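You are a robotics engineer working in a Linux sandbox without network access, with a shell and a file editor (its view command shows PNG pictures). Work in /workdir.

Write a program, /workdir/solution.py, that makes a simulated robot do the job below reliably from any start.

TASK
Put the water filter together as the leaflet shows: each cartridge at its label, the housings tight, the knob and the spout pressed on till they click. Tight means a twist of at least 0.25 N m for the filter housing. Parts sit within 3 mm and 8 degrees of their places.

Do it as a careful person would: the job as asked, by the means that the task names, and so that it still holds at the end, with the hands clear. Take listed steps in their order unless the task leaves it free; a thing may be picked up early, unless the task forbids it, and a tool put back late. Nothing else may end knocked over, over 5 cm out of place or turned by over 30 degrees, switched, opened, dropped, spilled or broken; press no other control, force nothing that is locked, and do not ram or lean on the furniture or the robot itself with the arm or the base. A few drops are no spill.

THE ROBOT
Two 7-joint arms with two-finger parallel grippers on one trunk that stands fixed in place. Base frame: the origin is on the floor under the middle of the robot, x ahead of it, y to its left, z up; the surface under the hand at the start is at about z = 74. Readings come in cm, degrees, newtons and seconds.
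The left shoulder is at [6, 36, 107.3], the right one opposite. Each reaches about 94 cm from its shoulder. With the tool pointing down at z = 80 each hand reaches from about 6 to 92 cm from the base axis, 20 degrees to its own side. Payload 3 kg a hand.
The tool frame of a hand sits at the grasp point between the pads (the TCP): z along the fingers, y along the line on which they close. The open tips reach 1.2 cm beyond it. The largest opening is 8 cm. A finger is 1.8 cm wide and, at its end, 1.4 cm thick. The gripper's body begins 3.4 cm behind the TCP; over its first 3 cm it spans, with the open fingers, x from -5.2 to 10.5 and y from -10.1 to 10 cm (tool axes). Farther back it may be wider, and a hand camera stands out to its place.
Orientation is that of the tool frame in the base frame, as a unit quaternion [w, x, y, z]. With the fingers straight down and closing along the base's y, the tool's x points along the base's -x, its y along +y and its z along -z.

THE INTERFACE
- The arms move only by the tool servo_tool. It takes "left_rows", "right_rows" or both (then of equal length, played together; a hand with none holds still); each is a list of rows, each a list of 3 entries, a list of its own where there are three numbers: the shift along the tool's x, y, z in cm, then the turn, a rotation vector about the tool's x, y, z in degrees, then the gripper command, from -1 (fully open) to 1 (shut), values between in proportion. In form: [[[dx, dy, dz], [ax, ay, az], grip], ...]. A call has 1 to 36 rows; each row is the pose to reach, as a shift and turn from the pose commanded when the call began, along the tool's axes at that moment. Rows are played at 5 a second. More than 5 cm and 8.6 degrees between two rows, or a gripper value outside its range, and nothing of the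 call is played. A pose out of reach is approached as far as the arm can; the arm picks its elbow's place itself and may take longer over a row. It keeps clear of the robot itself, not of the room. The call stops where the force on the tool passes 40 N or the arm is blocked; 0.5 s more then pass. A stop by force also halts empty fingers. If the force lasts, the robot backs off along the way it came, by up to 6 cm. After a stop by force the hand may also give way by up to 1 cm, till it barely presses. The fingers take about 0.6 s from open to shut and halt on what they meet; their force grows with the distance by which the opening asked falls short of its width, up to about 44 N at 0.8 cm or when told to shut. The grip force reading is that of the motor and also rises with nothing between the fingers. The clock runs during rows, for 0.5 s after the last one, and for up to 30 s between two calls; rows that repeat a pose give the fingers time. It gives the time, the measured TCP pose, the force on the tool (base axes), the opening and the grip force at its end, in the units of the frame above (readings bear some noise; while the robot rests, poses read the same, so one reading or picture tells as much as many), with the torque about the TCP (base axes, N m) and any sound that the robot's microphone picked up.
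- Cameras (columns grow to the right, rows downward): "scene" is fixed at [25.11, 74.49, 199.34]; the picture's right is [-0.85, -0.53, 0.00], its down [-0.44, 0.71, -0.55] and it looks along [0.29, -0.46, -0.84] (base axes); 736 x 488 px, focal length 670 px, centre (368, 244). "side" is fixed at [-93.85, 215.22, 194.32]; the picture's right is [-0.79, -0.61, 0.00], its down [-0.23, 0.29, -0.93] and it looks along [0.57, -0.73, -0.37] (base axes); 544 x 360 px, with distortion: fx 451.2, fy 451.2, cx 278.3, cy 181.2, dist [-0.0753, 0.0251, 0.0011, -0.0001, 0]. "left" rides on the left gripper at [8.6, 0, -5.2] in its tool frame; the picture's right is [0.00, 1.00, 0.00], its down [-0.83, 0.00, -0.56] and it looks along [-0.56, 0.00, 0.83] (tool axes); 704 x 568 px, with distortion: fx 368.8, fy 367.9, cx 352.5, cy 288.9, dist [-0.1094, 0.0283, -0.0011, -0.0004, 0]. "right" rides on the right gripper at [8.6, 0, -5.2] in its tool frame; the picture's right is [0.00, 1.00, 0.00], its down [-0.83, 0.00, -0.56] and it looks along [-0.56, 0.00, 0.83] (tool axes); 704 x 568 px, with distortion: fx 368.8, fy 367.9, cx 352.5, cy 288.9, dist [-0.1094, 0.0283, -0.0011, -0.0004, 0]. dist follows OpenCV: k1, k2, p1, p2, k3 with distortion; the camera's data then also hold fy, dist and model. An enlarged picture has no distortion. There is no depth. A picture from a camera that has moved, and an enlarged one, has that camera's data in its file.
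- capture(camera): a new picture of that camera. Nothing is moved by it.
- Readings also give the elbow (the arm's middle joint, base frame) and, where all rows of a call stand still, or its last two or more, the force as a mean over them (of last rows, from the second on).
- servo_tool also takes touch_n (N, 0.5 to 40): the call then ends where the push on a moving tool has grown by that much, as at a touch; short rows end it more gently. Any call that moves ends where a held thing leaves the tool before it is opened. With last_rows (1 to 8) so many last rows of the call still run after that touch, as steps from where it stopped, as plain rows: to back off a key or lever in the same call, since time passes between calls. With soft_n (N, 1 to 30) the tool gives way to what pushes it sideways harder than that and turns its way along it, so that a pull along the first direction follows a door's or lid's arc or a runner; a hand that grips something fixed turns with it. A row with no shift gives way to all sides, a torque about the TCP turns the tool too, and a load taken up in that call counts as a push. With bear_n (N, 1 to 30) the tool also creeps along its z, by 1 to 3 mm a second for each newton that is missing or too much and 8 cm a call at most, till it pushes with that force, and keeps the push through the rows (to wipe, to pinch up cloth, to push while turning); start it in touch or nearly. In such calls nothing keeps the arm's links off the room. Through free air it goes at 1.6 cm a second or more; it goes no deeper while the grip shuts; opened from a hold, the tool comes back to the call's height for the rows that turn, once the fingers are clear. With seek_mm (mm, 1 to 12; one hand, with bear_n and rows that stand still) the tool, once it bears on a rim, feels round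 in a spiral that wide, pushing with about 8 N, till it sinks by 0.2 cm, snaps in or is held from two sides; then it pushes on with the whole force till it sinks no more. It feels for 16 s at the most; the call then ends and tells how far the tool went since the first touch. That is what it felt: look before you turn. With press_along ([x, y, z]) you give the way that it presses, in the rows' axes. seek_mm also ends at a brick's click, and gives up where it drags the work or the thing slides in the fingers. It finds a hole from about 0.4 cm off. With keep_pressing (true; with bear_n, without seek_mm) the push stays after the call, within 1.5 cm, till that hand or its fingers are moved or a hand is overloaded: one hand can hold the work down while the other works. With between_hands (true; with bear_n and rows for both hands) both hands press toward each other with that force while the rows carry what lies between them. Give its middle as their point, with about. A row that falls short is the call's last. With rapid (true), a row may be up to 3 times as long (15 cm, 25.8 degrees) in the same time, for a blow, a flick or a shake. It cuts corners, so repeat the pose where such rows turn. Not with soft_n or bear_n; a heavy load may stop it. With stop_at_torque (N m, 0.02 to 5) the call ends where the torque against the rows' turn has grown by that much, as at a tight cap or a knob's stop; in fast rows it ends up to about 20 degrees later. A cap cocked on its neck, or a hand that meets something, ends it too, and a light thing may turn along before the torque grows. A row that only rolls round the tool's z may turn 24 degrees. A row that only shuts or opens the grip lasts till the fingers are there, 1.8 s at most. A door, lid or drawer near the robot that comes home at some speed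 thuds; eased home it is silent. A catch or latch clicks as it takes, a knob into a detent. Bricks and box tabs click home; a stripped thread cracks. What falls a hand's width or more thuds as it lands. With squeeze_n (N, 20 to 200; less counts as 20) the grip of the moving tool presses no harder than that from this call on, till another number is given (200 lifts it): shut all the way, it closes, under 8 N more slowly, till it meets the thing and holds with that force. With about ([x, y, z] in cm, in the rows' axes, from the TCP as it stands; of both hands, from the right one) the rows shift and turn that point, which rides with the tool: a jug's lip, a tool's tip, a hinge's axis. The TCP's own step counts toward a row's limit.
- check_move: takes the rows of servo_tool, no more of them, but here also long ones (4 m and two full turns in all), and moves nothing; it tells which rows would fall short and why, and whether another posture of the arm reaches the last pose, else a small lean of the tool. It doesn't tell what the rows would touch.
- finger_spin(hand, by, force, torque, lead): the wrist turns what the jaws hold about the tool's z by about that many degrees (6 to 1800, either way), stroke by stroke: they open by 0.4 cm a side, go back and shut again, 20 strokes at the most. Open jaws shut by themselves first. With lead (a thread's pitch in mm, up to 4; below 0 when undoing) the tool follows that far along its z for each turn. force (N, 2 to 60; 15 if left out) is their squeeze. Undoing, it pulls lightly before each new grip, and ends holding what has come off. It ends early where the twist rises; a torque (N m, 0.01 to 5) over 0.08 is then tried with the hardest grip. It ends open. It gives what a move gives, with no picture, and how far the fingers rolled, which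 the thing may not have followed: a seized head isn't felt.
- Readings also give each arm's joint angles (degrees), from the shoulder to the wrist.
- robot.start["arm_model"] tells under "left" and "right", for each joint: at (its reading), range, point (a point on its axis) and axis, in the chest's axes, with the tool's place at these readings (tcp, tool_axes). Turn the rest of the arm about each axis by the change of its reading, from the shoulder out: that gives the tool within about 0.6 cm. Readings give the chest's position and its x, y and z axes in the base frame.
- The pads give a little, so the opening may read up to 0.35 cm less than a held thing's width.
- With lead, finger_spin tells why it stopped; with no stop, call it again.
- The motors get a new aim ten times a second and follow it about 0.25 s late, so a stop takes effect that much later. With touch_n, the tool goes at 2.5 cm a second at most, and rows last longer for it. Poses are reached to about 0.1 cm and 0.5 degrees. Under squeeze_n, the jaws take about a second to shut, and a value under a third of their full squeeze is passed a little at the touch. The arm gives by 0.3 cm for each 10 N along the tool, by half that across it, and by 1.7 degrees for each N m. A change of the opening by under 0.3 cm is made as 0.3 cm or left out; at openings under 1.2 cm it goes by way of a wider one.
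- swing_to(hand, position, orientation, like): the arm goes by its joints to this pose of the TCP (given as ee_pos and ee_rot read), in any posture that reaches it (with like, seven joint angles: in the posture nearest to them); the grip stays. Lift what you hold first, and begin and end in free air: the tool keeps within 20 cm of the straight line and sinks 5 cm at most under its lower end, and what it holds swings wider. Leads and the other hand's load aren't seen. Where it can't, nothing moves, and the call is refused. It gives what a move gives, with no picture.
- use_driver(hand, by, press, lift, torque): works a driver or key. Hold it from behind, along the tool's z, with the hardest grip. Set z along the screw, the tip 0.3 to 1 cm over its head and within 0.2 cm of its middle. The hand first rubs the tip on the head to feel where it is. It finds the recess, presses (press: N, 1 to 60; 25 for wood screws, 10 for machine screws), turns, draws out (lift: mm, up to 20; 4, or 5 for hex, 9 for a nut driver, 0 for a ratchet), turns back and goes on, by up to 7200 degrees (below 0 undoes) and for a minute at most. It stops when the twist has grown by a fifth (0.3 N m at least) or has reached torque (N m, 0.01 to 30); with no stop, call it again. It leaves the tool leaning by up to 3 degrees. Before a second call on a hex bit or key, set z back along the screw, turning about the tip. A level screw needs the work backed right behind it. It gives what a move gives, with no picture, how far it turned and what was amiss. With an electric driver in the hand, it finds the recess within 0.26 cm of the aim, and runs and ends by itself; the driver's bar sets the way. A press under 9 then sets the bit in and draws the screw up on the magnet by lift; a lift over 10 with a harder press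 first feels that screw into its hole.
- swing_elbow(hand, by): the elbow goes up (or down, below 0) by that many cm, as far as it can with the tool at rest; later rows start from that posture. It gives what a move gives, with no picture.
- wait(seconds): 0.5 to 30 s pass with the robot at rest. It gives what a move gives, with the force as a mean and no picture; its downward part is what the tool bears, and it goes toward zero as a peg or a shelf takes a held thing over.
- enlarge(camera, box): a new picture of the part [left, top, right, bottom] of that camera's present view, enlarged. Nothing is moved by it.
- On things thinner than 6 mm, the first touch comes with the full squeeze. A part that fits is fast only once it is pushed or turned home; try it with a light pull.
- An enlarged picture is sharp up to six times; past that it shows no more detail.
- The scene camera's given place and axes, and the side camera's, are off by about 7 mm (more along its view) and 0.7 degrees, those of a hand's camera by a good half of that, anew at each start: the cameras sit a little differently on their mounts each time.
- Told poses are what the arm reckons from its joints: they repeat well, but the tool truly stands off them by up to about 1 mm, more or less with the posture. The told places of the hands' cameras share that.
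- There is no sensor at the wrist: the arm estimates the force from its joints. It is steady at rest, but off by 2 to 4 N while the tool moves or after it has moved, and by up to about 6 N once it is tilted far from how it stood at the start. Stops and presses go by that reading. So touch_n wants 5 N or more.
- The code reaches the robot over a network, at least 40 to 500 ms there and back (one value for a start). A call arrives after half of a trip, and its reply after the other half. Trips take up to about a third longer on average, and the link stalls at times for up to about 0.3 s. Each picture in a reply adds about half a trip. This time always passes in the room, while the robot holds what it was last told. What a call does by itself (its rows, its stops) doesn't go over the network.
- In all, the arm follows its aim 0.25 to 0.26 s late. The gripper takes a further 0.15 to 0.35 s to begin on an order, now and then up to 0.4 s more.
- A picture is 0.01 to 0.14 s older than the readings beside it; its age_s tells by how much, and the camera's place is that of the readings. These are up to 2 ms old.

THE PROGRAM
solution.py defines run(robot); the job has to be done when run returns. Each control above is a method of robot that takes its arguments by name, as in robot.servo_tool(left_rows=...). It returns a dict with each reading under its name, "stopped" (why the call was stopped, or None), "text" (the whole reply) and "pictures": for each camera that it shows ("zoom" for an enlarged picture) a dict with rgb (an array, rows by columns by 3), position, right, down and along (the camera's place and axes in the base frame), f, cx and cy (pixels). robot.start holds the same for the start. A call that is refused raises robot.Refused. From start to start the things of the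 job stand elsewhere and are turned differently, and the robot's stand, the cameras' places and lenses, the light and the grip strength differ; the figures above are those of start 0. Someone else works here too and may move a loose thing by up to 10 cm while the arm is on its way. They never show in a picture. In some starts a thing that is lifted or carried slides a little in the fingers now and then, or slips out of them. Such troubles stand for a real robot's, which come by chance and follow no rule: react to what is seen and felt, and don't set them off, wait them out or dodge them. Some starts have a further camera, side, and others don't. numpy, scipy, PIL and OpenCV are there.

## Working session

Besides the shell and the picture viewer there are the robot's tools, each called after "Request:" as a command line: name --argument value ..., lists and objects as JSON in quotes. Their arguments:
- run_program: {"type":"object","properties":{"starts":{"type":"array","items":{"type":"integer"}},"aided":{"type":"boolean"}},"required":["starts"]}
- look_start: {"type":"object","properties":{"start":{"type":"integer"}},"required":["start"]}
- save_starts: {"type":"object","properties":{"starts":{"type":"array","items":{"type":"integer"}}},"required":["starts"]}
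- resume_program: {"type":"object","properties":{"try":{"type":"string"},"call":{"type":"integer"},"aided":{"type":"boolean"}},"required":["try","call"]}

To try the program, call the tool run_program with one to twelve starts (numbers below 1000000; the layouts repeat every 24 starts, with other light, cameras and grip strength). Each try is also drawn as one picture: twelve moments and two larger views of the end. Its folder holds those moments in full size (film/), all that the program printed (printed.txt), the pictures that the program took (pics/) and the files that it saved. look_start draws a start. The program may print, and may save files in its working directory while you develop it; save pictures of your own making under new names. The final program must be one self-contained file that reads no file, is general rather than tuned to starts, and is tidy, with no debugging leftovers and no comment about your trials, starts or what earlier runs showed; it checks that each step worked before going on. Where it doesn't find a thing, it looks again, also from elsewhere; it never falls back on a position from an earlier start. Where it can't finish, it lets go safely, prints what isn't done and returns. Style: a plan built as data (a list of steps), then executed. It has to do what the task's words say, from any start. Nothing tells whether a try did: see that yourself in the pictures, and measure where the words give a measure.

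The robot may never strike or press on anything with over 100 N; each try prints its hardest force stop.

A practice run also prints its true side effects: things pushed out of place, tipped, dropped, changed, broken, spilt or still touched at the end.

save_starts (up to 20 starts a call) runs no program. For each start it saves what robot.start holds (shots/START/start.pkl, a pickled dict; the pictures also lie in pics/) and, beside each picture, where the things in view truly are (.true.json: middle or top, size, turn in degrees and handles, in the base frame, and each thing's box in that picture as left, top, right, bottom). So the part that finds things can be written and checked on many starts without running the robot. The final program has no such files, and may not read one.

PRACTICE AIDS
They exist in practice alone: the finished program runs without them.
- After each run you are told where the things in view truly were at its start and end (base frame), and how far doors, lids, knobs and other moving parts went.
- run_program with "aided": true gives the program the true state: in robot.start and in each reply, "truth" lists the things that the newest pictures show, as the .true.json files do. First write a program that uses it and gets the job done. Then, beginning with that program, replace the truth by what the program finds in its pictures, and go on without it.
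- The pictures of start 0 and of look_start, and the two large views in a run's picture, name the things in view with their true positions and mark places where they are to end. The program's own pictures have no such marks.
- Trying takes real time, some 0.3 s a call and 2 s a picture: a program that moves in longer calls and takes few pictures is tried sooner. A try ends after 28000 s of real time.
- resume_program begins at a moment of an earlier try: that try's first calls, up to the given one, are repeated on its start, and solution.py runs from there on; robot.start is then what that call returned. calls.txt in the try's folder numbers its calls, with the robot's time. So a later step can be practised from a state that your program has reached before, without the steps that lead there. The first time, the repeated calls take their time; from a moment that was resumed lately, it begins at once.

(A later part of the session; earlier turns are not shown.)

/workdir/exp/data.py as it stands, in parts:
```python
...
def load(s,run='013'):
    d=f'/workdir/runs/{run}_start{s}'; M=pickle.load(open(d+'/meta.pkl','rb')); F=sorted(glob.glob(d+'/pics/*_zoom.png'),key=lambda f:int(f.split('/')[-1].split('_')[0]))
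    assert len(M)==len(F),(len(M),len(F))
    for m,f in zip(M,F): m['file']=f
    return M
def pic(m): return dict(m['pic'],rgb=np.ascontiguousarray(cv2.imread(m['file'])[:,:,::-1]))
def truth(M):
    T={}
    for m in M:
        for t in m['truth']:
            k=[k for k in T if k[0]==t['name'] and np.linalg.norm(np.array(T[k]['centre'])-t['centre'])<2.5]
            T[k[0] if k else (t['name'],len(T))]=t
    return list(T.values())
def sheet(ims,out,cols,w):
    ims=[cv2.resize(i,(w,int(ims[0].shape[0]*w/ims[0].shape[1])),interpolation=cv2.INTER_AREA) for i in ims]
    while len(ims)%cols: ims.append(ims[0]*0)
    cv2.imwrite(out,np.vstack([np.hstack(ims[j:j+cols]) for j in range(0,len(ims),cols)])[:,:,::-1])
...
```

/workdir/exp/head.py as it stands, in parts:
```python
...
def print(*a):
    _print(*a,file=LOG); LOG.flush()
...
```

```bash
cd /workdir && cat src/30_vision.py src/40_base.py exp/data.py
```

```text
# -------------------------------------------------------------------------------------- vision

GAM = 1
TO_TONES = np.float32([[1, 0, 0], [-1, -1, 1], [0, 1, 0]])
MOUNT_SPREAD = (0.3, 0.3, 0.6, 0.3, 0.3, 0.3)


def ramp(value, zero, one):
    return np.clip((value - zero) / (one - zero), 0, 1)


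class View:
    """One undistorted picture of a hand's camera.

    Its tones are log red over green, log blue over green and log green, against the base's white.
    """

    def __init__(self, picture, arm):
        left, _, right = np.linalg.svd(np.array([picture["right"], picture["down"], picture["along"]]).T)
        self.told, self.arm = Pose(np.array(picture["position"]), left @ right), arm
        self.focal, self.middle = picture["f"], np.array([picture["cx"], picture["cy"]]) - 0.5
        self.rgb = cv2.GaussianBlur(picture["rgb"].astype(np.float32), (0, 0), 0.6) + 5
        self.size = np.array(self.rgb.shape[1::-1])
        self.update()
        self.open = np.ones(self.rgb.shape[:2], np.uint8)
        fingers = finger_balls(arm.width)[:, :3] * (1.25, 1, 1)
        for side, (low, high) in product((-1, 1), ((-1.2, 2), (-4, -1))):
            piece = fingers[(side * fingers[:, 1] > 0) & (low < fingers[:, 2]) & (fingers[:, 2] < high)]
            self.cover(arm.pose.place(piece), 0.2)
        self.cover(arm.pose.place(lattice((-2, 2.2), (-10, 10), (-3.4,))), 0.1)

    def update(self):
        self.pose = self.told.nudged(self.arm.mount)

    def project(self, points):
        local = self.pose.local(points)
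        return local[..., :2] * (self.focal / np.maximum(local[..., 2:], 0.5)) + self.middle

    def cover(self, points, margin):
        """Sets aside the pixels in and round the outline of these points."""
        if len(points):
            hull = cv2.convexHull(np.clip(self.project(points), -2e4, 2e4).astype(np.int32))
            scale = self.focal / length(points - self.pose.p).mean()
            cv2.fillConvexPoly(self.open, hull, 0)
            cv2.polylines(self.open, [hull], True, 0, max(1, int(2 * margin * scale)))

    def shows(self, pixels):
        index = np.clip(pixels + 0.5, 0, self.size - 1).astype(int)
        return (np.abs(pixels - self.size / 2) < self.size / 2 - 4).all(-1) & (self.open[index[..., 1], index[..., 0]] > 0)

    def colours(self, pixels):
        flat = pixels.reshape(-1, 2).astype(np.float32)
        grid = np.resize(flat, (len(flat) // 512 + 1, 512, 2))
        colours = cv2.remap(self.rgb, grid, None, cv2.INTER_LINEAR, borderMode=cv2.BORDER_REPLICATE)
        return colours.reshape(-1, 3)[:len(flat)].reshape(*pixels.shape[:-1], 3)

    def tones(self, points):
        """The tones at these points, and which of them are in sight."""
        pixels = self.project(points)
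        return (np.log(self.colours(pixels)) - self.arm.white) @ TO_TONES, self.shows(pixels)

    def edges(self, points, tangents, reach):
        """The nearest strong edge across each outline point, averaged along its tangent's length.

        Gives its offset in cm, the direction of that offset, and its strength (0 for none).
        """
        sight = points - self.pose.p
        across = unit(np.cross(sight, tangents))
        pixels = self.project(points)
        scale = self.project(points + 0.01 * across) - pixels
        run = self.project(points + tangents) - pixels
        normal = unit(np.stack([-run[:, 1], run[:, 0]], 1))
        scale = (scale * normal).sum(1) / 0.01
        span = max(reach * np.abs(scale).mean(), 1.5)
        blur = max(span / 5, 0.7, self.focal / 900)
        steps = np.arange(-24, 25) * (span + 2 * blur) / 24
        line = pixels[:, None] + normal[:, None] * steps[:, None]
        colours = self.colours(line + np.linspace(-1, 1, 5)[:, None, None, None] * run[:, None]).mean(0) ** GAM
        tones = colours / colours.mean(1, keepdims=True) @ TO_TONES * (1, 1, 0.45) / GAM
        pitch = steps[1] - steps[0]
        slope = length(gaussian_filter1d(tones, blur / pitch, axis=1, order=1, mode="nearest")) * blur / pitch * 2.5
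        peaks = (slope[:, 1:-1] > slope[:, :-2]) & (slope[:, 1:-1] >= slope[:, 2:]) & (np.abs(steps[1:-1]) <= span)
        best = (slope[:, 1:-1] * peaks * np.exp(-0.5 * (steps[1:-1] / span) ** 2)).argmax(1) + 1
        before, top, after = (slope[np.arange(len(best)), best + k] for k in (-1, 0, 1))
        offset = steps[best] + pitch * np.clip(0.5 * (before - after) / np.minimum(before - 2 * top + after, -1e-9), -1, 1)
        return offset / scale, across, top * peaks.any(1)


def unhidden(points, eye, solids):
    """Which points have a free line of sight to the eye."""
    ray = points[:, None] + unit(eye - points)[:, None] * np.geomspace(0.3, 16, 16)[:, None]
    free = np.ones(len(points), bool)
    for solid in solids:
        if len(points) and solid.distance(ray[0, 8]) < 22:
            free &= solid.distance(ray).min(1) > 0
    return free


def fit_outline(pose, outline, views, spread, reaches, solids=(), calibrate=False):
    """Moves a pose till the outline lies on the pictures' edges.

    outline(eye) gives points and tangents in the pose's axes; spread tells how far the pose may
    be off along and about them. With calibrate, the camera's mount is corrected as well. Gives
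    the pose and the share of the outline in sight that lies on edges.
    """
    spread = np.concatenate([spread, MOUNT_SPREAD if calibrate else []])
    change, share = np.zeros(len(spread)), 0.0
    if calibrate:
        change[6:] = views[0].arm.mount
    for reach in reaches:
        now, rows, offsets, weights, noises = pose.nudged(change), [], [], [], []
        for view in views:
            points, tangents = outline(now.local(view.pose.p))
            points, tangents = now.place(points), tangents @ now.R.T
            keep = view.shows(view.project(points)) & unhidden(points, view.pose.p, solids)
            if keep.sum() < 4:
                continue
            points = points[keep]
            offset, across, strength = view.edges(points, tangents[keep], reach)
            row = [across @ pose.R, np.radians(np.cross(points - now.p, across)) @ pose.R]
            if calibrate:
                row += [-across @ view.pose.R, -np.radians(np.cross(points - view.pose.p, across)) @ view.pose.R]
            rows.append(np.hstack(row))
            offsets.append(offset)
            weights.append(ramp(strength, 0.03, 0.15))
            noises.append(np.hypot(max(reach / 4, 0.03), 0.4 * length(points - view.pose.p) / view.focal))
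        if not rows:
            return now, 0.0
        rows, offsets, weights, noises = (np.concatenate(each) for each in (rows, offsets, weights, noises))
        step = np.zeros(len(spread))
        for _ in range(6):
            misfit = (offsets - rows @ step) / noises
            trust = weights / (1 + misfit ** 2) ** 1.5 / noises ** 2 / 3
            step = np.linalg.solve(rows.T @ (rows * trust[:, None]) + np.diag(spread ** -2.0),
                                   rows.T @ (trust * offsets) - change / spread ** 2)
        change += step
        share = (weights * (np.abs(misfit) < 2)).sum() / (len(weights) + 8)
        if calibrate:
            views[0].arm.mount = change[6:].copy()
            for view in views:
                view.update()
    return pose.nudged(change), share


def join(pieces):
    return tuple(np.concatenate(each) for each in zip(*pieces))


def segment(start, end, count):
    start, end = np.array(start, float), np.array(end, float)
    return start + np.outer((np.arange(count) + 0.5) / count, end - start), np.tile((end - start) / count, (count, 1))


def spokes(count):
    angles = np.arange(count) * 2 * np.pi / count
    return np.stack([np.cos(angles), np.sin(angles), 0 * angles], 1)


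def rim(eye, centre, radius, half=0, count=32):
    """A level circle: all of it, its half that faces the eye (1) or the other half (-1)."""
    out = spokes(count)
    points = centre + radius * out
    keep = half * (out * unit(eye - points)).sum(1) >= 0
    return points[keep], 0.08 * radius * np.cross(Z, out)[keep]


def flanks(eye, centre, radius, low, high, count):
    """The two straight edges of an upright cylinder's outline."""
    toward = (eye - centre) * (1, 1, 0)
    if length(toward) < radius + 1.5:
        return np.zeros((0, 3)), np.zeros((0, 3))
    apart = np.degrees(np.arccos(radius / length(toward)))
    feet = [centre + radius * heading(bearing(toward) + side * apart) for side in (-1, 1)]
    return join([segment(foot + low * Z, foot + high * Z, count) for foot in feet])


def mosaic(views, height, measure, step=0.5):
    """A measure of the tones on a level plane, as its mean over the views, with the plane's points."""
    points = np.stack(np.meshgrid(np.arange(25, 125, step), np.arange(-90, 80, step), height, indexing="ij"), -1)[:, :, 0]
    total, count = np.zeros((2, *points.shape[:2]))
    for view in views:
        tones, seen = view.tones(points)
        total += measure(tones) * seen
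        count += seen
    return total / np.maximum(count, 1), count > 0, points


def match_flat(views, height, measure, zones, extent, yaws, allowed=lambda points: True):
    """The level pose at which a flat pattern matches best, and its score.

    zones(u, v) lists areas of the pattern, each with the weight of the measure's mean over it.
    """
    image, seen, points = mosaic(views, height, measure)
    image[~seen] = 0.4
    steps = np.arange(-extent, extent + 0.1, 0.5)
    grid = np.stack(np.meshgrid(steps, steps, 0, indexing="ij"), -1)[:, :, 0]
    best = (None, -np.inf)
    for yaw in yaws:
        local = grid @ turn(yaw * Z)
        kernel = sum(weight * zone / zone.sum() for zone, weight in zones(local[..., 0], local[..., 1]))
        score = np.where(allowed(points), cv2.filter2D(image.astype(np.float32), -1, kernel.astype(np.float32)), -9)
        if score.max() > best[1]:
            best = (level(*points.reshape(-1, 3)[score.argmax()], yaw), float(score.max()))
    return best


# ------------------------------------------------------------------------------------ the base
# Its axes: u along it from the first neck to the spout's end, v away from the labels, z from its top.

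TABLE = 74.0
BASE_HEIGHT = 3.5
NECKS = (-12.0, -3.5, 5.0)
STEM = np.array([12.5, 3.6, 0.0])
SOCKET = np.array([12.5, -2.8, 0.0])
LABEL_V, LABEL_HALF = -4.7, (3.5, 0.89)


def pale(tones):
    """Little colour, whatever the light's cast: what is not wood."""
    return ramp(tones[..., 1] - tones[..., 0], -0.75, -0.45)


def base_zones(u, v):
    top = (abs(u) < 15.7) & (abs(v) < 6.2)
    labels = np.any([(abs(u - neck) < LABEL_HALF[0]) & (abs(v - LABEL_V) < LABEL_HALF[1]) for neck in NECKS], 0)
    around = (abs(u) < 19) & (abs(v) < 9.5) & ~((abs(u) < 17) & (abs(v) < 7.5))
    return (top & ~labels & (v < -2.6), 0.6), (top & (v > -2.6), 0.4), (labels, -0.5), (around, -0.5)


def base_outline(eye):
    pieces = []
    for neck in NECKS:
        corners = np.array([(-1, -1, 0), (1, -1, 0), (1, 1, 0), (-1, 1, 0)]) * (*LABEL_HALF, 0) + (neck, LABEL_V, 0)
        pieces += [segment(corners[k - 1], corners[k], 14 if k % 2 else 6) for k in range(4)]
    return join(pieces)


def spot_base(views, height):
    """The base's pose to about a centimetre, or None."""
    def whiteness(tones):
        blue = tones[..., 1] + tones[..., 2]
        return ramp(blue - np.percentile(blue, 99), -0.9, -0.35)

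    pose, score = match_flat(views, height, whiteness, base_zones, 22, np.arange(-135, -44, 3))
    return pose if score > 0.4 else None


def balance(arm, views, base):
    """Takes the base's top as this camera's white."""
    points = base.place(lattice(np.linspace(-14, 9, 24), (-3.2, 4.5), (0,)))
    arm.white = np.zeros(3, np.float32)
    tones = np.vstack([tones[seen] for tones, seen in (view.tones(points) for view in views)])
    red, blue, green = np.median(tones[tones[:, 2] > np.median(tones[:, 2])], 0)
    arm.white = np.float32([red + green, green, blue + green])

import pickle,glob,cv2,numpy as np
def load(s,run='013'):
    d=f'/workdir/runs/{run}_start{s}'; M=pickle.load(open(d+'/meta.pkl','rb')); F=sorted(glob.glob(d+'/pics/*_zoom.png'),key=lambda f:int(f.split('/')[-1].split('_')[0]))
    assert len(M)==len(F),(len(M),len(F))
    for m,f in zip(M,F): m['file']=f
    return M
def pic(m): return dict(m['pic'],rgb=np.ascontiguousarray(cv2.imread(m['file'])[:,:,::-1]))
def truth(M):
    T={}
    for m in M:
        for t in m['truth']:
            k=[k for k in T if k[0]==t['name'] and np.linalg.norm(np.array(T[k]['centre'])-t['centre'])<2.5]
            T[k[0] if k else (t['name'],len(T))]=t
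    return list(T.values())
def sheet(ims,out,cols,w):
    ims=[cv2.resize(i,(w,int(ims[0].shape[0]*w/ims[0].shape[1])),interpolation=cv2.INTER_AREA) for i in ims]
    while len(ims)%cols: ims.append(ims[0]*0)
    cv2.imwrite(out,np.vstack([np.hstack(ims[j:j+cols]) for j in range(0,len(ims),cols)])[:,:,::-1])
import sys; sys.path.insert(0,'/workdir')
from lib import *
np.set_printoptions(precision=2,suppress=True,linewidth=170)
class FakeArm:
    def __init__(s,name): s.name=name; s.mount=np.zeros(6); s.white=np.zeros(3,'f4')
def view(m,arm):
    arm.pose=Pose(*m['pose']); arm.width=m['width']; v=View(pic(m),arm); v.meta=m; return v
def draw(v,items,mask=True):
    im=pic(v.meta)['rgb'].copy()
    if mask: im[v.open==0]//=2
    for pose,outline in items:
        for q in v.project(pose.place(outline(pose.local(v.pose.p))[0])):
            if abs(q).max()<3000: cv2.circle(im,(int(q[0]*16),int(q[1]*16)),14,(255,0,255),-1,cv2.LINE_AA,4)
    return im
```

```bash
cd /workdir && cat exp/t_base.py exp/e13.py; cat build.sh; python3 - <<'E'
import sys; sys.path.insert(0,'exp')
from data import *
M=load(24)
for i,m in enumerate(M): print(i,m['tag'],m['hand'] if 'hand' in m else m.keys(),m['pic']['position'].round() if hasattr(m['pic']['position'],'round') else m['pic']['position'])
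for t in truth(M): print(t)
E
```

```text
from data import *
import time
CAL={}; ims=[]
for s in range(24,36):
    M=load(s); T=[t for t in truth(M) if t['name']=='filter base'][0]
    for h in ('left','right'):
        a=FakeArm(h); t=time.time()
        V=[view(m,a) for m in M if m['hand']==h and m['tag'] in('first','base')]
        b0=spot_base(V[:1],77.5); balance(a,V,b0)
        b,q=fit_outline(b0,base_outline,V,(1,1,.5,1e-3,1e-3,3),(1.2,1,.7,.5,.3,.2,.12,.1),calibrate=True)
        print(s,h,len(V),b0.p-T['centre'],'fit',(b.p-[*T['centre'][:2],77.5]),'%.2f'%bearing(b.R[:,0]),T['yaw'],'q %.2f'%q,a.mount,a.white-a.white[1],'%.1fs'%(time.time()-t))
        CAL[s,h]=(a.mount,a.white,tuple(b))
        if s in(24,29): ims+=[draw(v,[(b,base_outline)]) for v in (V[0],V[4])]
pickle.dump(CAL,open('cal.pkl','wb')); sheet(ims,'../v/a.png',4,450)
import pickle, time, os
LOG=open('log.txt','w')
def log(*a): print(*a,file=LOG); LOG.flush()
def run(robot):
    S=robot.start; T={}
    arms=[Arm(robot,'left'),Arm(robot,'right')]; META=[]
    log('pid',os.getpid(),os.cpu_count(),os.getcwd()); t=time.time(); a=np.random.rand(400,400); [np.sin(a) for _ in range(200)]; log('cpu',time.time()-t)
    base=np.array([t for t in S['truth'] if t['name']=='filter base'][0]['centre']); base[2]=77.5
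    O=level(0,0,0)
    solids=[block(O,(0,-200,0),(200,200,74)),block(O,(base[0]+35,-200,0),(300,200,300)),block(O,(-100,-200,0),(300,base[1]-58,300)),
            block(O,(base[0]+13,base[1]-26,0),(300,base[1]+26,90)),block(O,(base[0]+19,base[1]-26,0),(300,base[1]+26,101)),block(O,(50,-200,0),(200,200,86))]
    for t in S['truth']:
        if t['name']=='swivel spout': solids.append(block(Pose(np.array(t['centre']),np.eye(3)),(-5,-2,-9),(5,2,8.5)))
    def park(a):
        a.travel(Pose(np.array([36,a.side*38,108.]),tool_axes(0)),solids)
    def view(a,tag,target,dist,twist,slant):
        g=viewpoint(np.array(target,float),dist,twist,slant); t=time.time()
        try: a.travel(g,solids)
        except Setback as e: log('skip',tag,dist,twist,slant,e); return False
        t1=time.time()-t
        pts,ax,room=a.chain.solve(stack([a.pose]))
        r=robot.enlarge(camera=a.name,box=[0,0,704,568]); pic={k:v for k,v in r['pictures']['zoom'].items() if k!='rgb'}
        META.append(dict(tag=tag,hand=a.name,pic=pic,pose=tuple(a.pose),width=a.width,truth=r.get('truth'),q=a.read('joint angles'),target=target))
        log(tag,a.name,dist,twist,slant,'t %.1f %.1f'%(t1,time.time()-t),'err',(a.pose.p-g.p).round(2),'elbow',(pts[0,3]-a.read('elbow')).round(0),'q',a.read('joint angles'),room.round())
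        for t in r['truth']: T[t['name'],round(t['centre'][0]/3),round(t['centre'][1]/3)]=t
        return True
    log(robot.check_move(left_rows=[[[0,0,-1],[0,0,0],-1]]))
    for a in arms: park(a)
    for a in arms:
        s=a.side
        view(a,'first',(68,s*4,77),46,0,25)
        for d,tw,sl in ((36,0,20),(27,-s*50,35),(28,s*35,35),(20,0,30),(22,-s*20,12),(30,-s*85,28)):
            view(a,'base',base+(-2.5,s*2+2,0),d,tw,sl)
        for tg,d,tw,sl in (((68,30),48,0,20),((70,36),45,45,32),((70,20),45,-35,30),((79,30),40,0,18),((50,20),45,0,8)):
            view(a,'survey',(tg[0]+base[0]-68,base[1]+s*tg[1],75),d,s*tw,sl)
        done=[]
        for t in list(T.values()):
            c=np.array(t['centre'])
            if 'board' in t['name'] or 'base' in t['name'] or 'leaflet' in t['name'] or (c[1]-base[1])*s<-3 or any(length(c-d)<2.5 for d in done): continue
            if t['name']=='housing seal' and any(n=='housing seal' for n in T if isinstance(n,str)): pass
            done.append(c); n=0
            for tw in (-45,45,0,-80,80):
                if n<2: n+=view(a,'close '+t['name'],c,25,tw,32) or view(a,'close '+t['name'],c,33,tw,38)
        if s<0 and abs(base[1]-4.6)<.05:
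            a.travel(Pose(np.array([48,-40,100.]),tool_axes(0)),solids); a.line(Pose(np.array([48,-62,100.]),tool_axes(0)),step=.7,touch_n=8); log('wall',a.pose.p,a.reply['stopped'],a.read('elbow')); a.line(a.pose.shifted(8*Y))
        park(a)
    pickle.dump(META,open('meta.pkl','wb'))
#!/bin/bash
# usage: build.sh [dev tail files]
cd /workdir; cat src/*.py > lib.py; cat lib.py "$@" > solution.py
0 first left [ 49.   4. 119.]
1 base left [ 54.   9. 111.]
2 base left [ 56.  20. 100.]
3 base left [ 53.  -1. 100.]
4 base left [56.  9. 95.]
5 base left [62. 10. 99.]
6 base left [ 65.  23. 104.]
7 survey left [ 52.  35. 120.]
8 survey left [ 54.  24. 113.]
9 survey left [ 52.  38. 114.]
10 survey left [ 67.  34. 113.]
11 survey left [ 44.  25. 119.]
12 close housing seal left [54. 54. 98.]
13 close housing seal left [54. 36. 97.]
14 close sediment cartridge left [ 66.  46. 101.]
15 close sediment cartridge left [ 66.  28. 101.]
16 close housing seal left [53. 46. 97.]
17 close housing seal left [53. 27. 97.]
18 close carbon cartridge left [ 65.  36. 101.]
19 close carbon cartridge left [ 65.  17. 101.]
20 close housing seal left [52. 37. 97.]
21 close housing seal left [52. 19. 97.]
22 close mineral cartridge left [ 67.  55. 101.]
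23 close mineral cartridge left [ 67.  36. 101.]
24 first right [ 48.  -4. 119.]
25 base right [ 54.   5. 111.]
26 base right [ 56.  -7. 100.]
27 base right [ 53.  14. 100.]
28 base right [56.  5. 95.]
29 base right [ 65.  -9. 104.]
30 survey right [ 52. -25. 120.]
31 survey right [ 54. -15. 113.]
32 survey right [ 52. -28. 114.]
33 survey right [ 67. -25. 113.]
34 survey right [ 44. -15. 119.]
35 close spout collar right [ 71. -27.  96.]
36 close spout collar right [ 71. -46.  96.]
37 close filter housing right [ 63. -10. 102.]
38 close filter housing right [ 63. -29. 102.]
39 close filter housing right [ 64. -21.  99.]
40 close filter housing right [ 64. -40.  99.]
41 close filter housing right [ 68. -32. 103.]
42 close flow knob right [ 50. -18.  98.]
43 close flow knob right [ 50. -37.  98.]
44 close swivel spout right [ 52. -26. 104.]
45 close swivel spout right [ 52. -45. 104.]
{'name': 'filter base', 'centre': [68.6, 4.6, 77.1], 'size': [32.0, 13.0, 6.3], 'yaw': -84.0, 'tilt': 0, 'foot_top_z': [74.0, 80.3]}
{'name': 'housing seal', 'centre': [63.3, 45.0, 76.3], 'size': [5.8, 5.8, 0.4], 'yaw': -95.0, 'tilt': 0, 'foot_top_z': [76.1, 76.5]}
{'name': 'sediment cartridge', 'centre': [75.9, 37.1, 79.9], 'size': [3.8, 3.8, 9.5], 'yaw': -57.0, 'tilt': 0, 'foot_top_z': [75.2, 84.7]}
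{'name': 'housing seal', 'centre': [62.6, 36.5, 76.3], 'size': [5.8, 5.8, 0.4], 'yaw': -95.0, 'tilt': 0, 'foot_top_z': [76.1, 76.5]}
{'name': 'carbon cartridge', 'centre': [74.8, 26.6, 79.9], 'size': [3.8, 3.8, 9.5], 'yaw': -159.0, 'tilt': 0, 'foot_top_z': [75.2, 84.7]}
{'name': 'housing seal', 'centre': [61.8, 28.0, 76.3], 'size': [5.8, 5.8, 0.4], 'yaw': -95.0, 'tilt': 0, 'foot_top_z': [76.1, 76.5]}
{'name': 'mineral cartridge', 'centre': [75.9, 45.8, 79.9], 'size': [3.8, 3.8, 9.5], 'yaw': -137.0, 'tilt': 0, 'foot_top_z': [75.2, 84.7]}
{'name': 'spout collar', 'centre': [80.6, -36.5, 74.7], 'size': [3.6, 3.6, 1.4], 'yaw': -17.0, 'tilt': 0, 'foot_top_z': [74.0, 75.4]}
{'name': 'filter housing', 'centre': [72.4, -19.3, 80.8], 'size': [5.8, 5.8, 11.3], 'yaw': -89.0, 'tilt': 0, 'foot_top_z': [75.2, 86.5]}
{'name': 'filter housing', 'centre': [73.3, -30.5, 78.1], 'size': [5.8, 5.8, 11.3], 'yaw': 82.0, 'tilt': 89, 'foot_top_z': [75.1, 81.0]}
{'name': 'filter housing', 'centre': [71.5, -52.4, 76.9], 'size': [5.8, 5.8, 11.3], 'yaw': 101.0, 'tilt': 89, 'foot_top_z': [73.9, 79.9]}
{'name': 'flow knob', 'centre': [59.6, -27.7, 76.3], 'size': [2.8, 2.8, 2.2], 'yaw': 2.0, 'tilt': 0, 'foot_top_z': [75.2, 77.4]}
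{'name': 'swivel spout', 'centre': [61.5, -35.9, 83.2], 'size': [1.2, 8.4, 16.2], 'yaw': -89.0, 'tilt': 1, 'foot_top_z': [75.1, 91.4]}
{'name': 'water filter leaflet', 'centre': [91.7, 5.2, 87.3], 'size': [42.0, 19.3, 26.5], 'yaw': -89.0, 'tilt': 0, 'foot_top_z': [74.0, 100.5]}
{'name': 'cartridge board', 'centre': [67.5, 36.1, 75.2], 'size': [24.0, 20.0, 2.4], 'yaw': -95.0, 'tilt': 0, 'foot_top_z': [74.0, 76.4]}
{'name': 'housing board', 'centre': [67.1, -28.3, 76.3], 'size': [24.0, 20.0, 4.7], 'yaw': -89.0, 'tilt': 0, 'foot_top_z': [74.0, 78.7]}
```

View /workdir/start0/pics/000_scene.png

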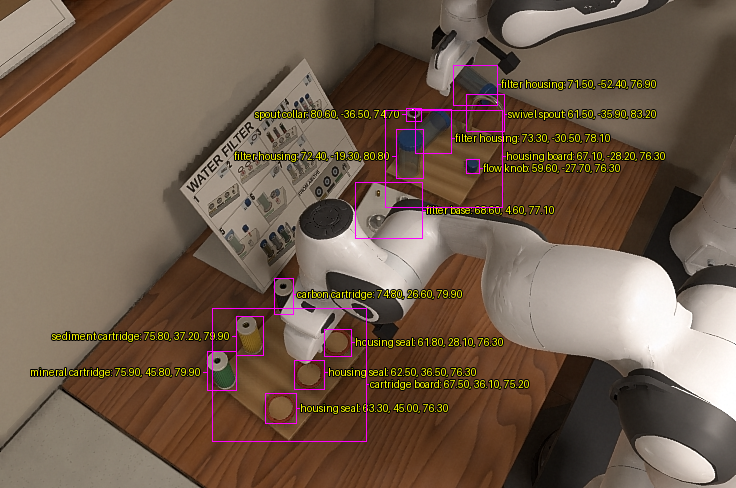

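```bash
cd /workdir/exp && export OMP_NUM_THREADS=1 && python3 - <<'E'
from data import *
R=[];L=[]
for s in range(24,36):
    M=load(s)
    R.append(pic([m for m in M if m['hand']=='right' and m['tag']=='survey'][0])['rgb'])
    L.append(pic([m for m in M if m['hand']=='left' and m['tag']=='survey'][0])['rgb'])
    print(s, R[-1].shape, [ (t['name'].split()[0][:4]+t['name'].split()[-1][:4],t['centre'],t['tilt']) for t in truth(M) if any(k in t['name'] for k in('knob','collar')) or t['name'].endswith('housing') or t['name'].endswith('cartridge')])
sheet(R,'../v/a.png',4,480); sheet(L,'../v/b.png',4,480)
E
```

```text
24 (570, 704, 3) [('sedicart', [75.9, 37.1, 79.9], 0), ('carbcart', [74.8, 26.6, 79.9], 0), ('minecart', [75.9, 45.8, 79.9], 0), ('spoucoll', [80.6, -36.5, 74.7], 0), ('filthous', [72.4, -19.3, 80.8], 0), ('filthous', [73.3, -30.5, 78.1], 89), ('filthous', [71.5, -52.4, 76.9], 89), ('flowknob', [59.6, -27.7, 76.3], 0)]
25 (570, 704, 3) [('sedicart', [86.4, 27.8, 79.9], 0), ('carbcart', [86.2, 18.5, 79.9], 0), ('minecart', [80.8, 32.8, 79.9], 0), ('spoucoll', [65.3, -29.2, 75.5], 34), ('filthous', [75.0, -25.1, 78.0], 89), ('filthous', [92.2, -35.7, 76.9], 89), ('filthous', [77.7, -47.6, 77.7], 80), ('flowknob', [68.4, -24.1, 76.3], 0)]
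26 (570, 704, 3) [('sedicart', [80.9, 25.1, 78.7], 0), ('carbcart', [83.5, 18.8, 75.9], 90), ('minecart', [67.8, 35.7, 78.7], 0), ('spoucoll', [74.4, -55.6, 75.9], 0), ('filthous', [73.7, -35.4, 80.8], 0), ('filthous', [73.6, -44.2, 80.8], 0), ('filthous', [83.0, -49.5, 77.5], 96), ('flowknob', [55.1, -33.4, 75.1], 0)]
27 (570, 704, 3) [('sedicart', [80.2, 33.3, 78.7], 0), ('carbcart', [66.9, 26.0, 79.9], 0), ('minecart', [69.5, 40.1, 79.9], 0), ('spoucoll', [54.2, -6.5, 74.7], 0), ('filthous', [73.9, -23.8, 77.9], 90), ('filthous', [82.0, -38.8, 77.4], 97), ('filthous', [74.0, -50.8, 76.9], 89), ('flowknob', [63.1, -22.9, 76.3], 0)]
28 (570, 704, 3) [('sedicart', [70.6, 25.5, 79.9], 0), ('carbcart', [82.6, 21.8, 75.9], 90), ('minecart', [81.6, 30.1, 78.7], 0), ('spoucoll', [52.5, -39.3, 74.7], 0), ('filthous', [69.1, -23.9, 78.1], 89), ('filthous', [73.6, -32.3, 80.8], 0), ('filthous', [75.2, -40.2, 78.0], 89), ('flowknob', [55.4, -24.2, 75.1], 0)]
29 (570, 704, 3) [('sedicart', [82.1, 20.1, 78.7], 0), ('carbcart', [75.6, 13.2, 79.9], 0), ('minecart', [70.3, 41.9, 75.9], 90), ('spoucoll', [54.5, -35.9, 74.7], 0), ('filthous', [72.9, -34.2, 80.8], 0), ('filthous', [82.2, -38.9, 76.8], 89), ('filthous', [80.6, -48.1, 77.5], 97), ('flowknob', [63.6, -28.5, 75.4], 90)]
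30 (570, 704, 3) [('sedicart', [70.1, 34.1, 79.9], 0), ('carbcart', [73.9, 22.2, 79.9], 0), ('minecart', [77.3, 48.6, 75.9], 90), ('spoucoll', [56.3, -17.8, 74.7], 0), ('filthous', [73.4, -25.0, 80.8], 0), ('filthous', [73.7, -33.8, 80.8], 0), ('filthous', [68.9, -49.2, 76.9], 89), ('flowknob', [54.5, -24.3, 75.1], 0)]
31 (570, 704, 3) [('sedicart', [82.8, 34.1, 78.7], 0), ('carbcart', [81.3, 23.5, 78.7], 0), ('minecart', [74.3, 49.8, 75.9], 90), ('spoucoll', [55.1, -24.6, 74.7], 0), ('filthous', [76.1, -24.3, 78.0], 89), ('filthous', [71.7, -34.5, 78.1], 89), ('filthous', [80.3, -41.8, 77.6], 98), ('flowknob', [60.8, -23.5, 76.3], 0)]
32 (570, 704, 3) [('sedicart', [74.9, 38.4, 79.9], 0), ('carbcart', [73.7, 28.1, 79.9], 0), ('minecart', [81.3, 40.1, 78.7], 0), ('spoucoll', [52.6, -9.9, 74.7], 0), ('filthous', [75.5, -19.3, 78.0], 90), ('filthous', [72.9, -28.0, 80.8], 0), ('filthous', [81.5, -40.9, 76.9], 89), ('flowknob', [64.7, -22.2, 76.3], 0)]
33 (570, 704, 3) [('sedicart', [78.9, 23.6, 79.9], 0), ('carbcart', [86.4, 22.3, 78.7], 0), ('minecart', [79.2, 31.8, 79.9], 0), ('spoucoll', [61.8, -26.0, 75.4], 26), ('filthous', [75.9, -27.9, 78.1], 89), ('filthous', [87.2, -37.1, 76.9], 89), ('filthous', [82.5, -47.4, 78.0], 89), ('flowknob', [68.8, -29.3, 76.3], 0)]
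34 (570, 704, 3) [('sedicart', [78.7, 25.3, 78.7], 0), ('carbcart', [77.6, 14.3, 78.7], 0), ('minecart', [82.4, 34.3, 75.9], 90), ('spoucoll', [71.7, -60.7, 74.7], 0), ('filthous', [72.3, -33.6, 80.8], 0), ('filthous', [72.3, -42.4, 80.8], 0), ('filthous', [80.7, -45.7, 77.5], 97), ('flowknob', [53.5, -31.5, 75.1], 0)]
35 (570, 704, 3) [('sedicart', [83.7, 29.3, 75.9], 90), ('carbcart', [75.0, 22.5, 79.9], 0), ('minecart', [69.1, 43.3, 79.9], 0), ('spoucoll', [53.6, -17.4, 74.7], 0), ('filthous', [73.3, -26.0, 78.1], 89), ('filthous', [90.6, -32.6, 76.9], 89), ('filthous', [72.1, -49.5, 77.5], 97), ('flowknob', [57.6, -34.0, 76.3], 0)]
```

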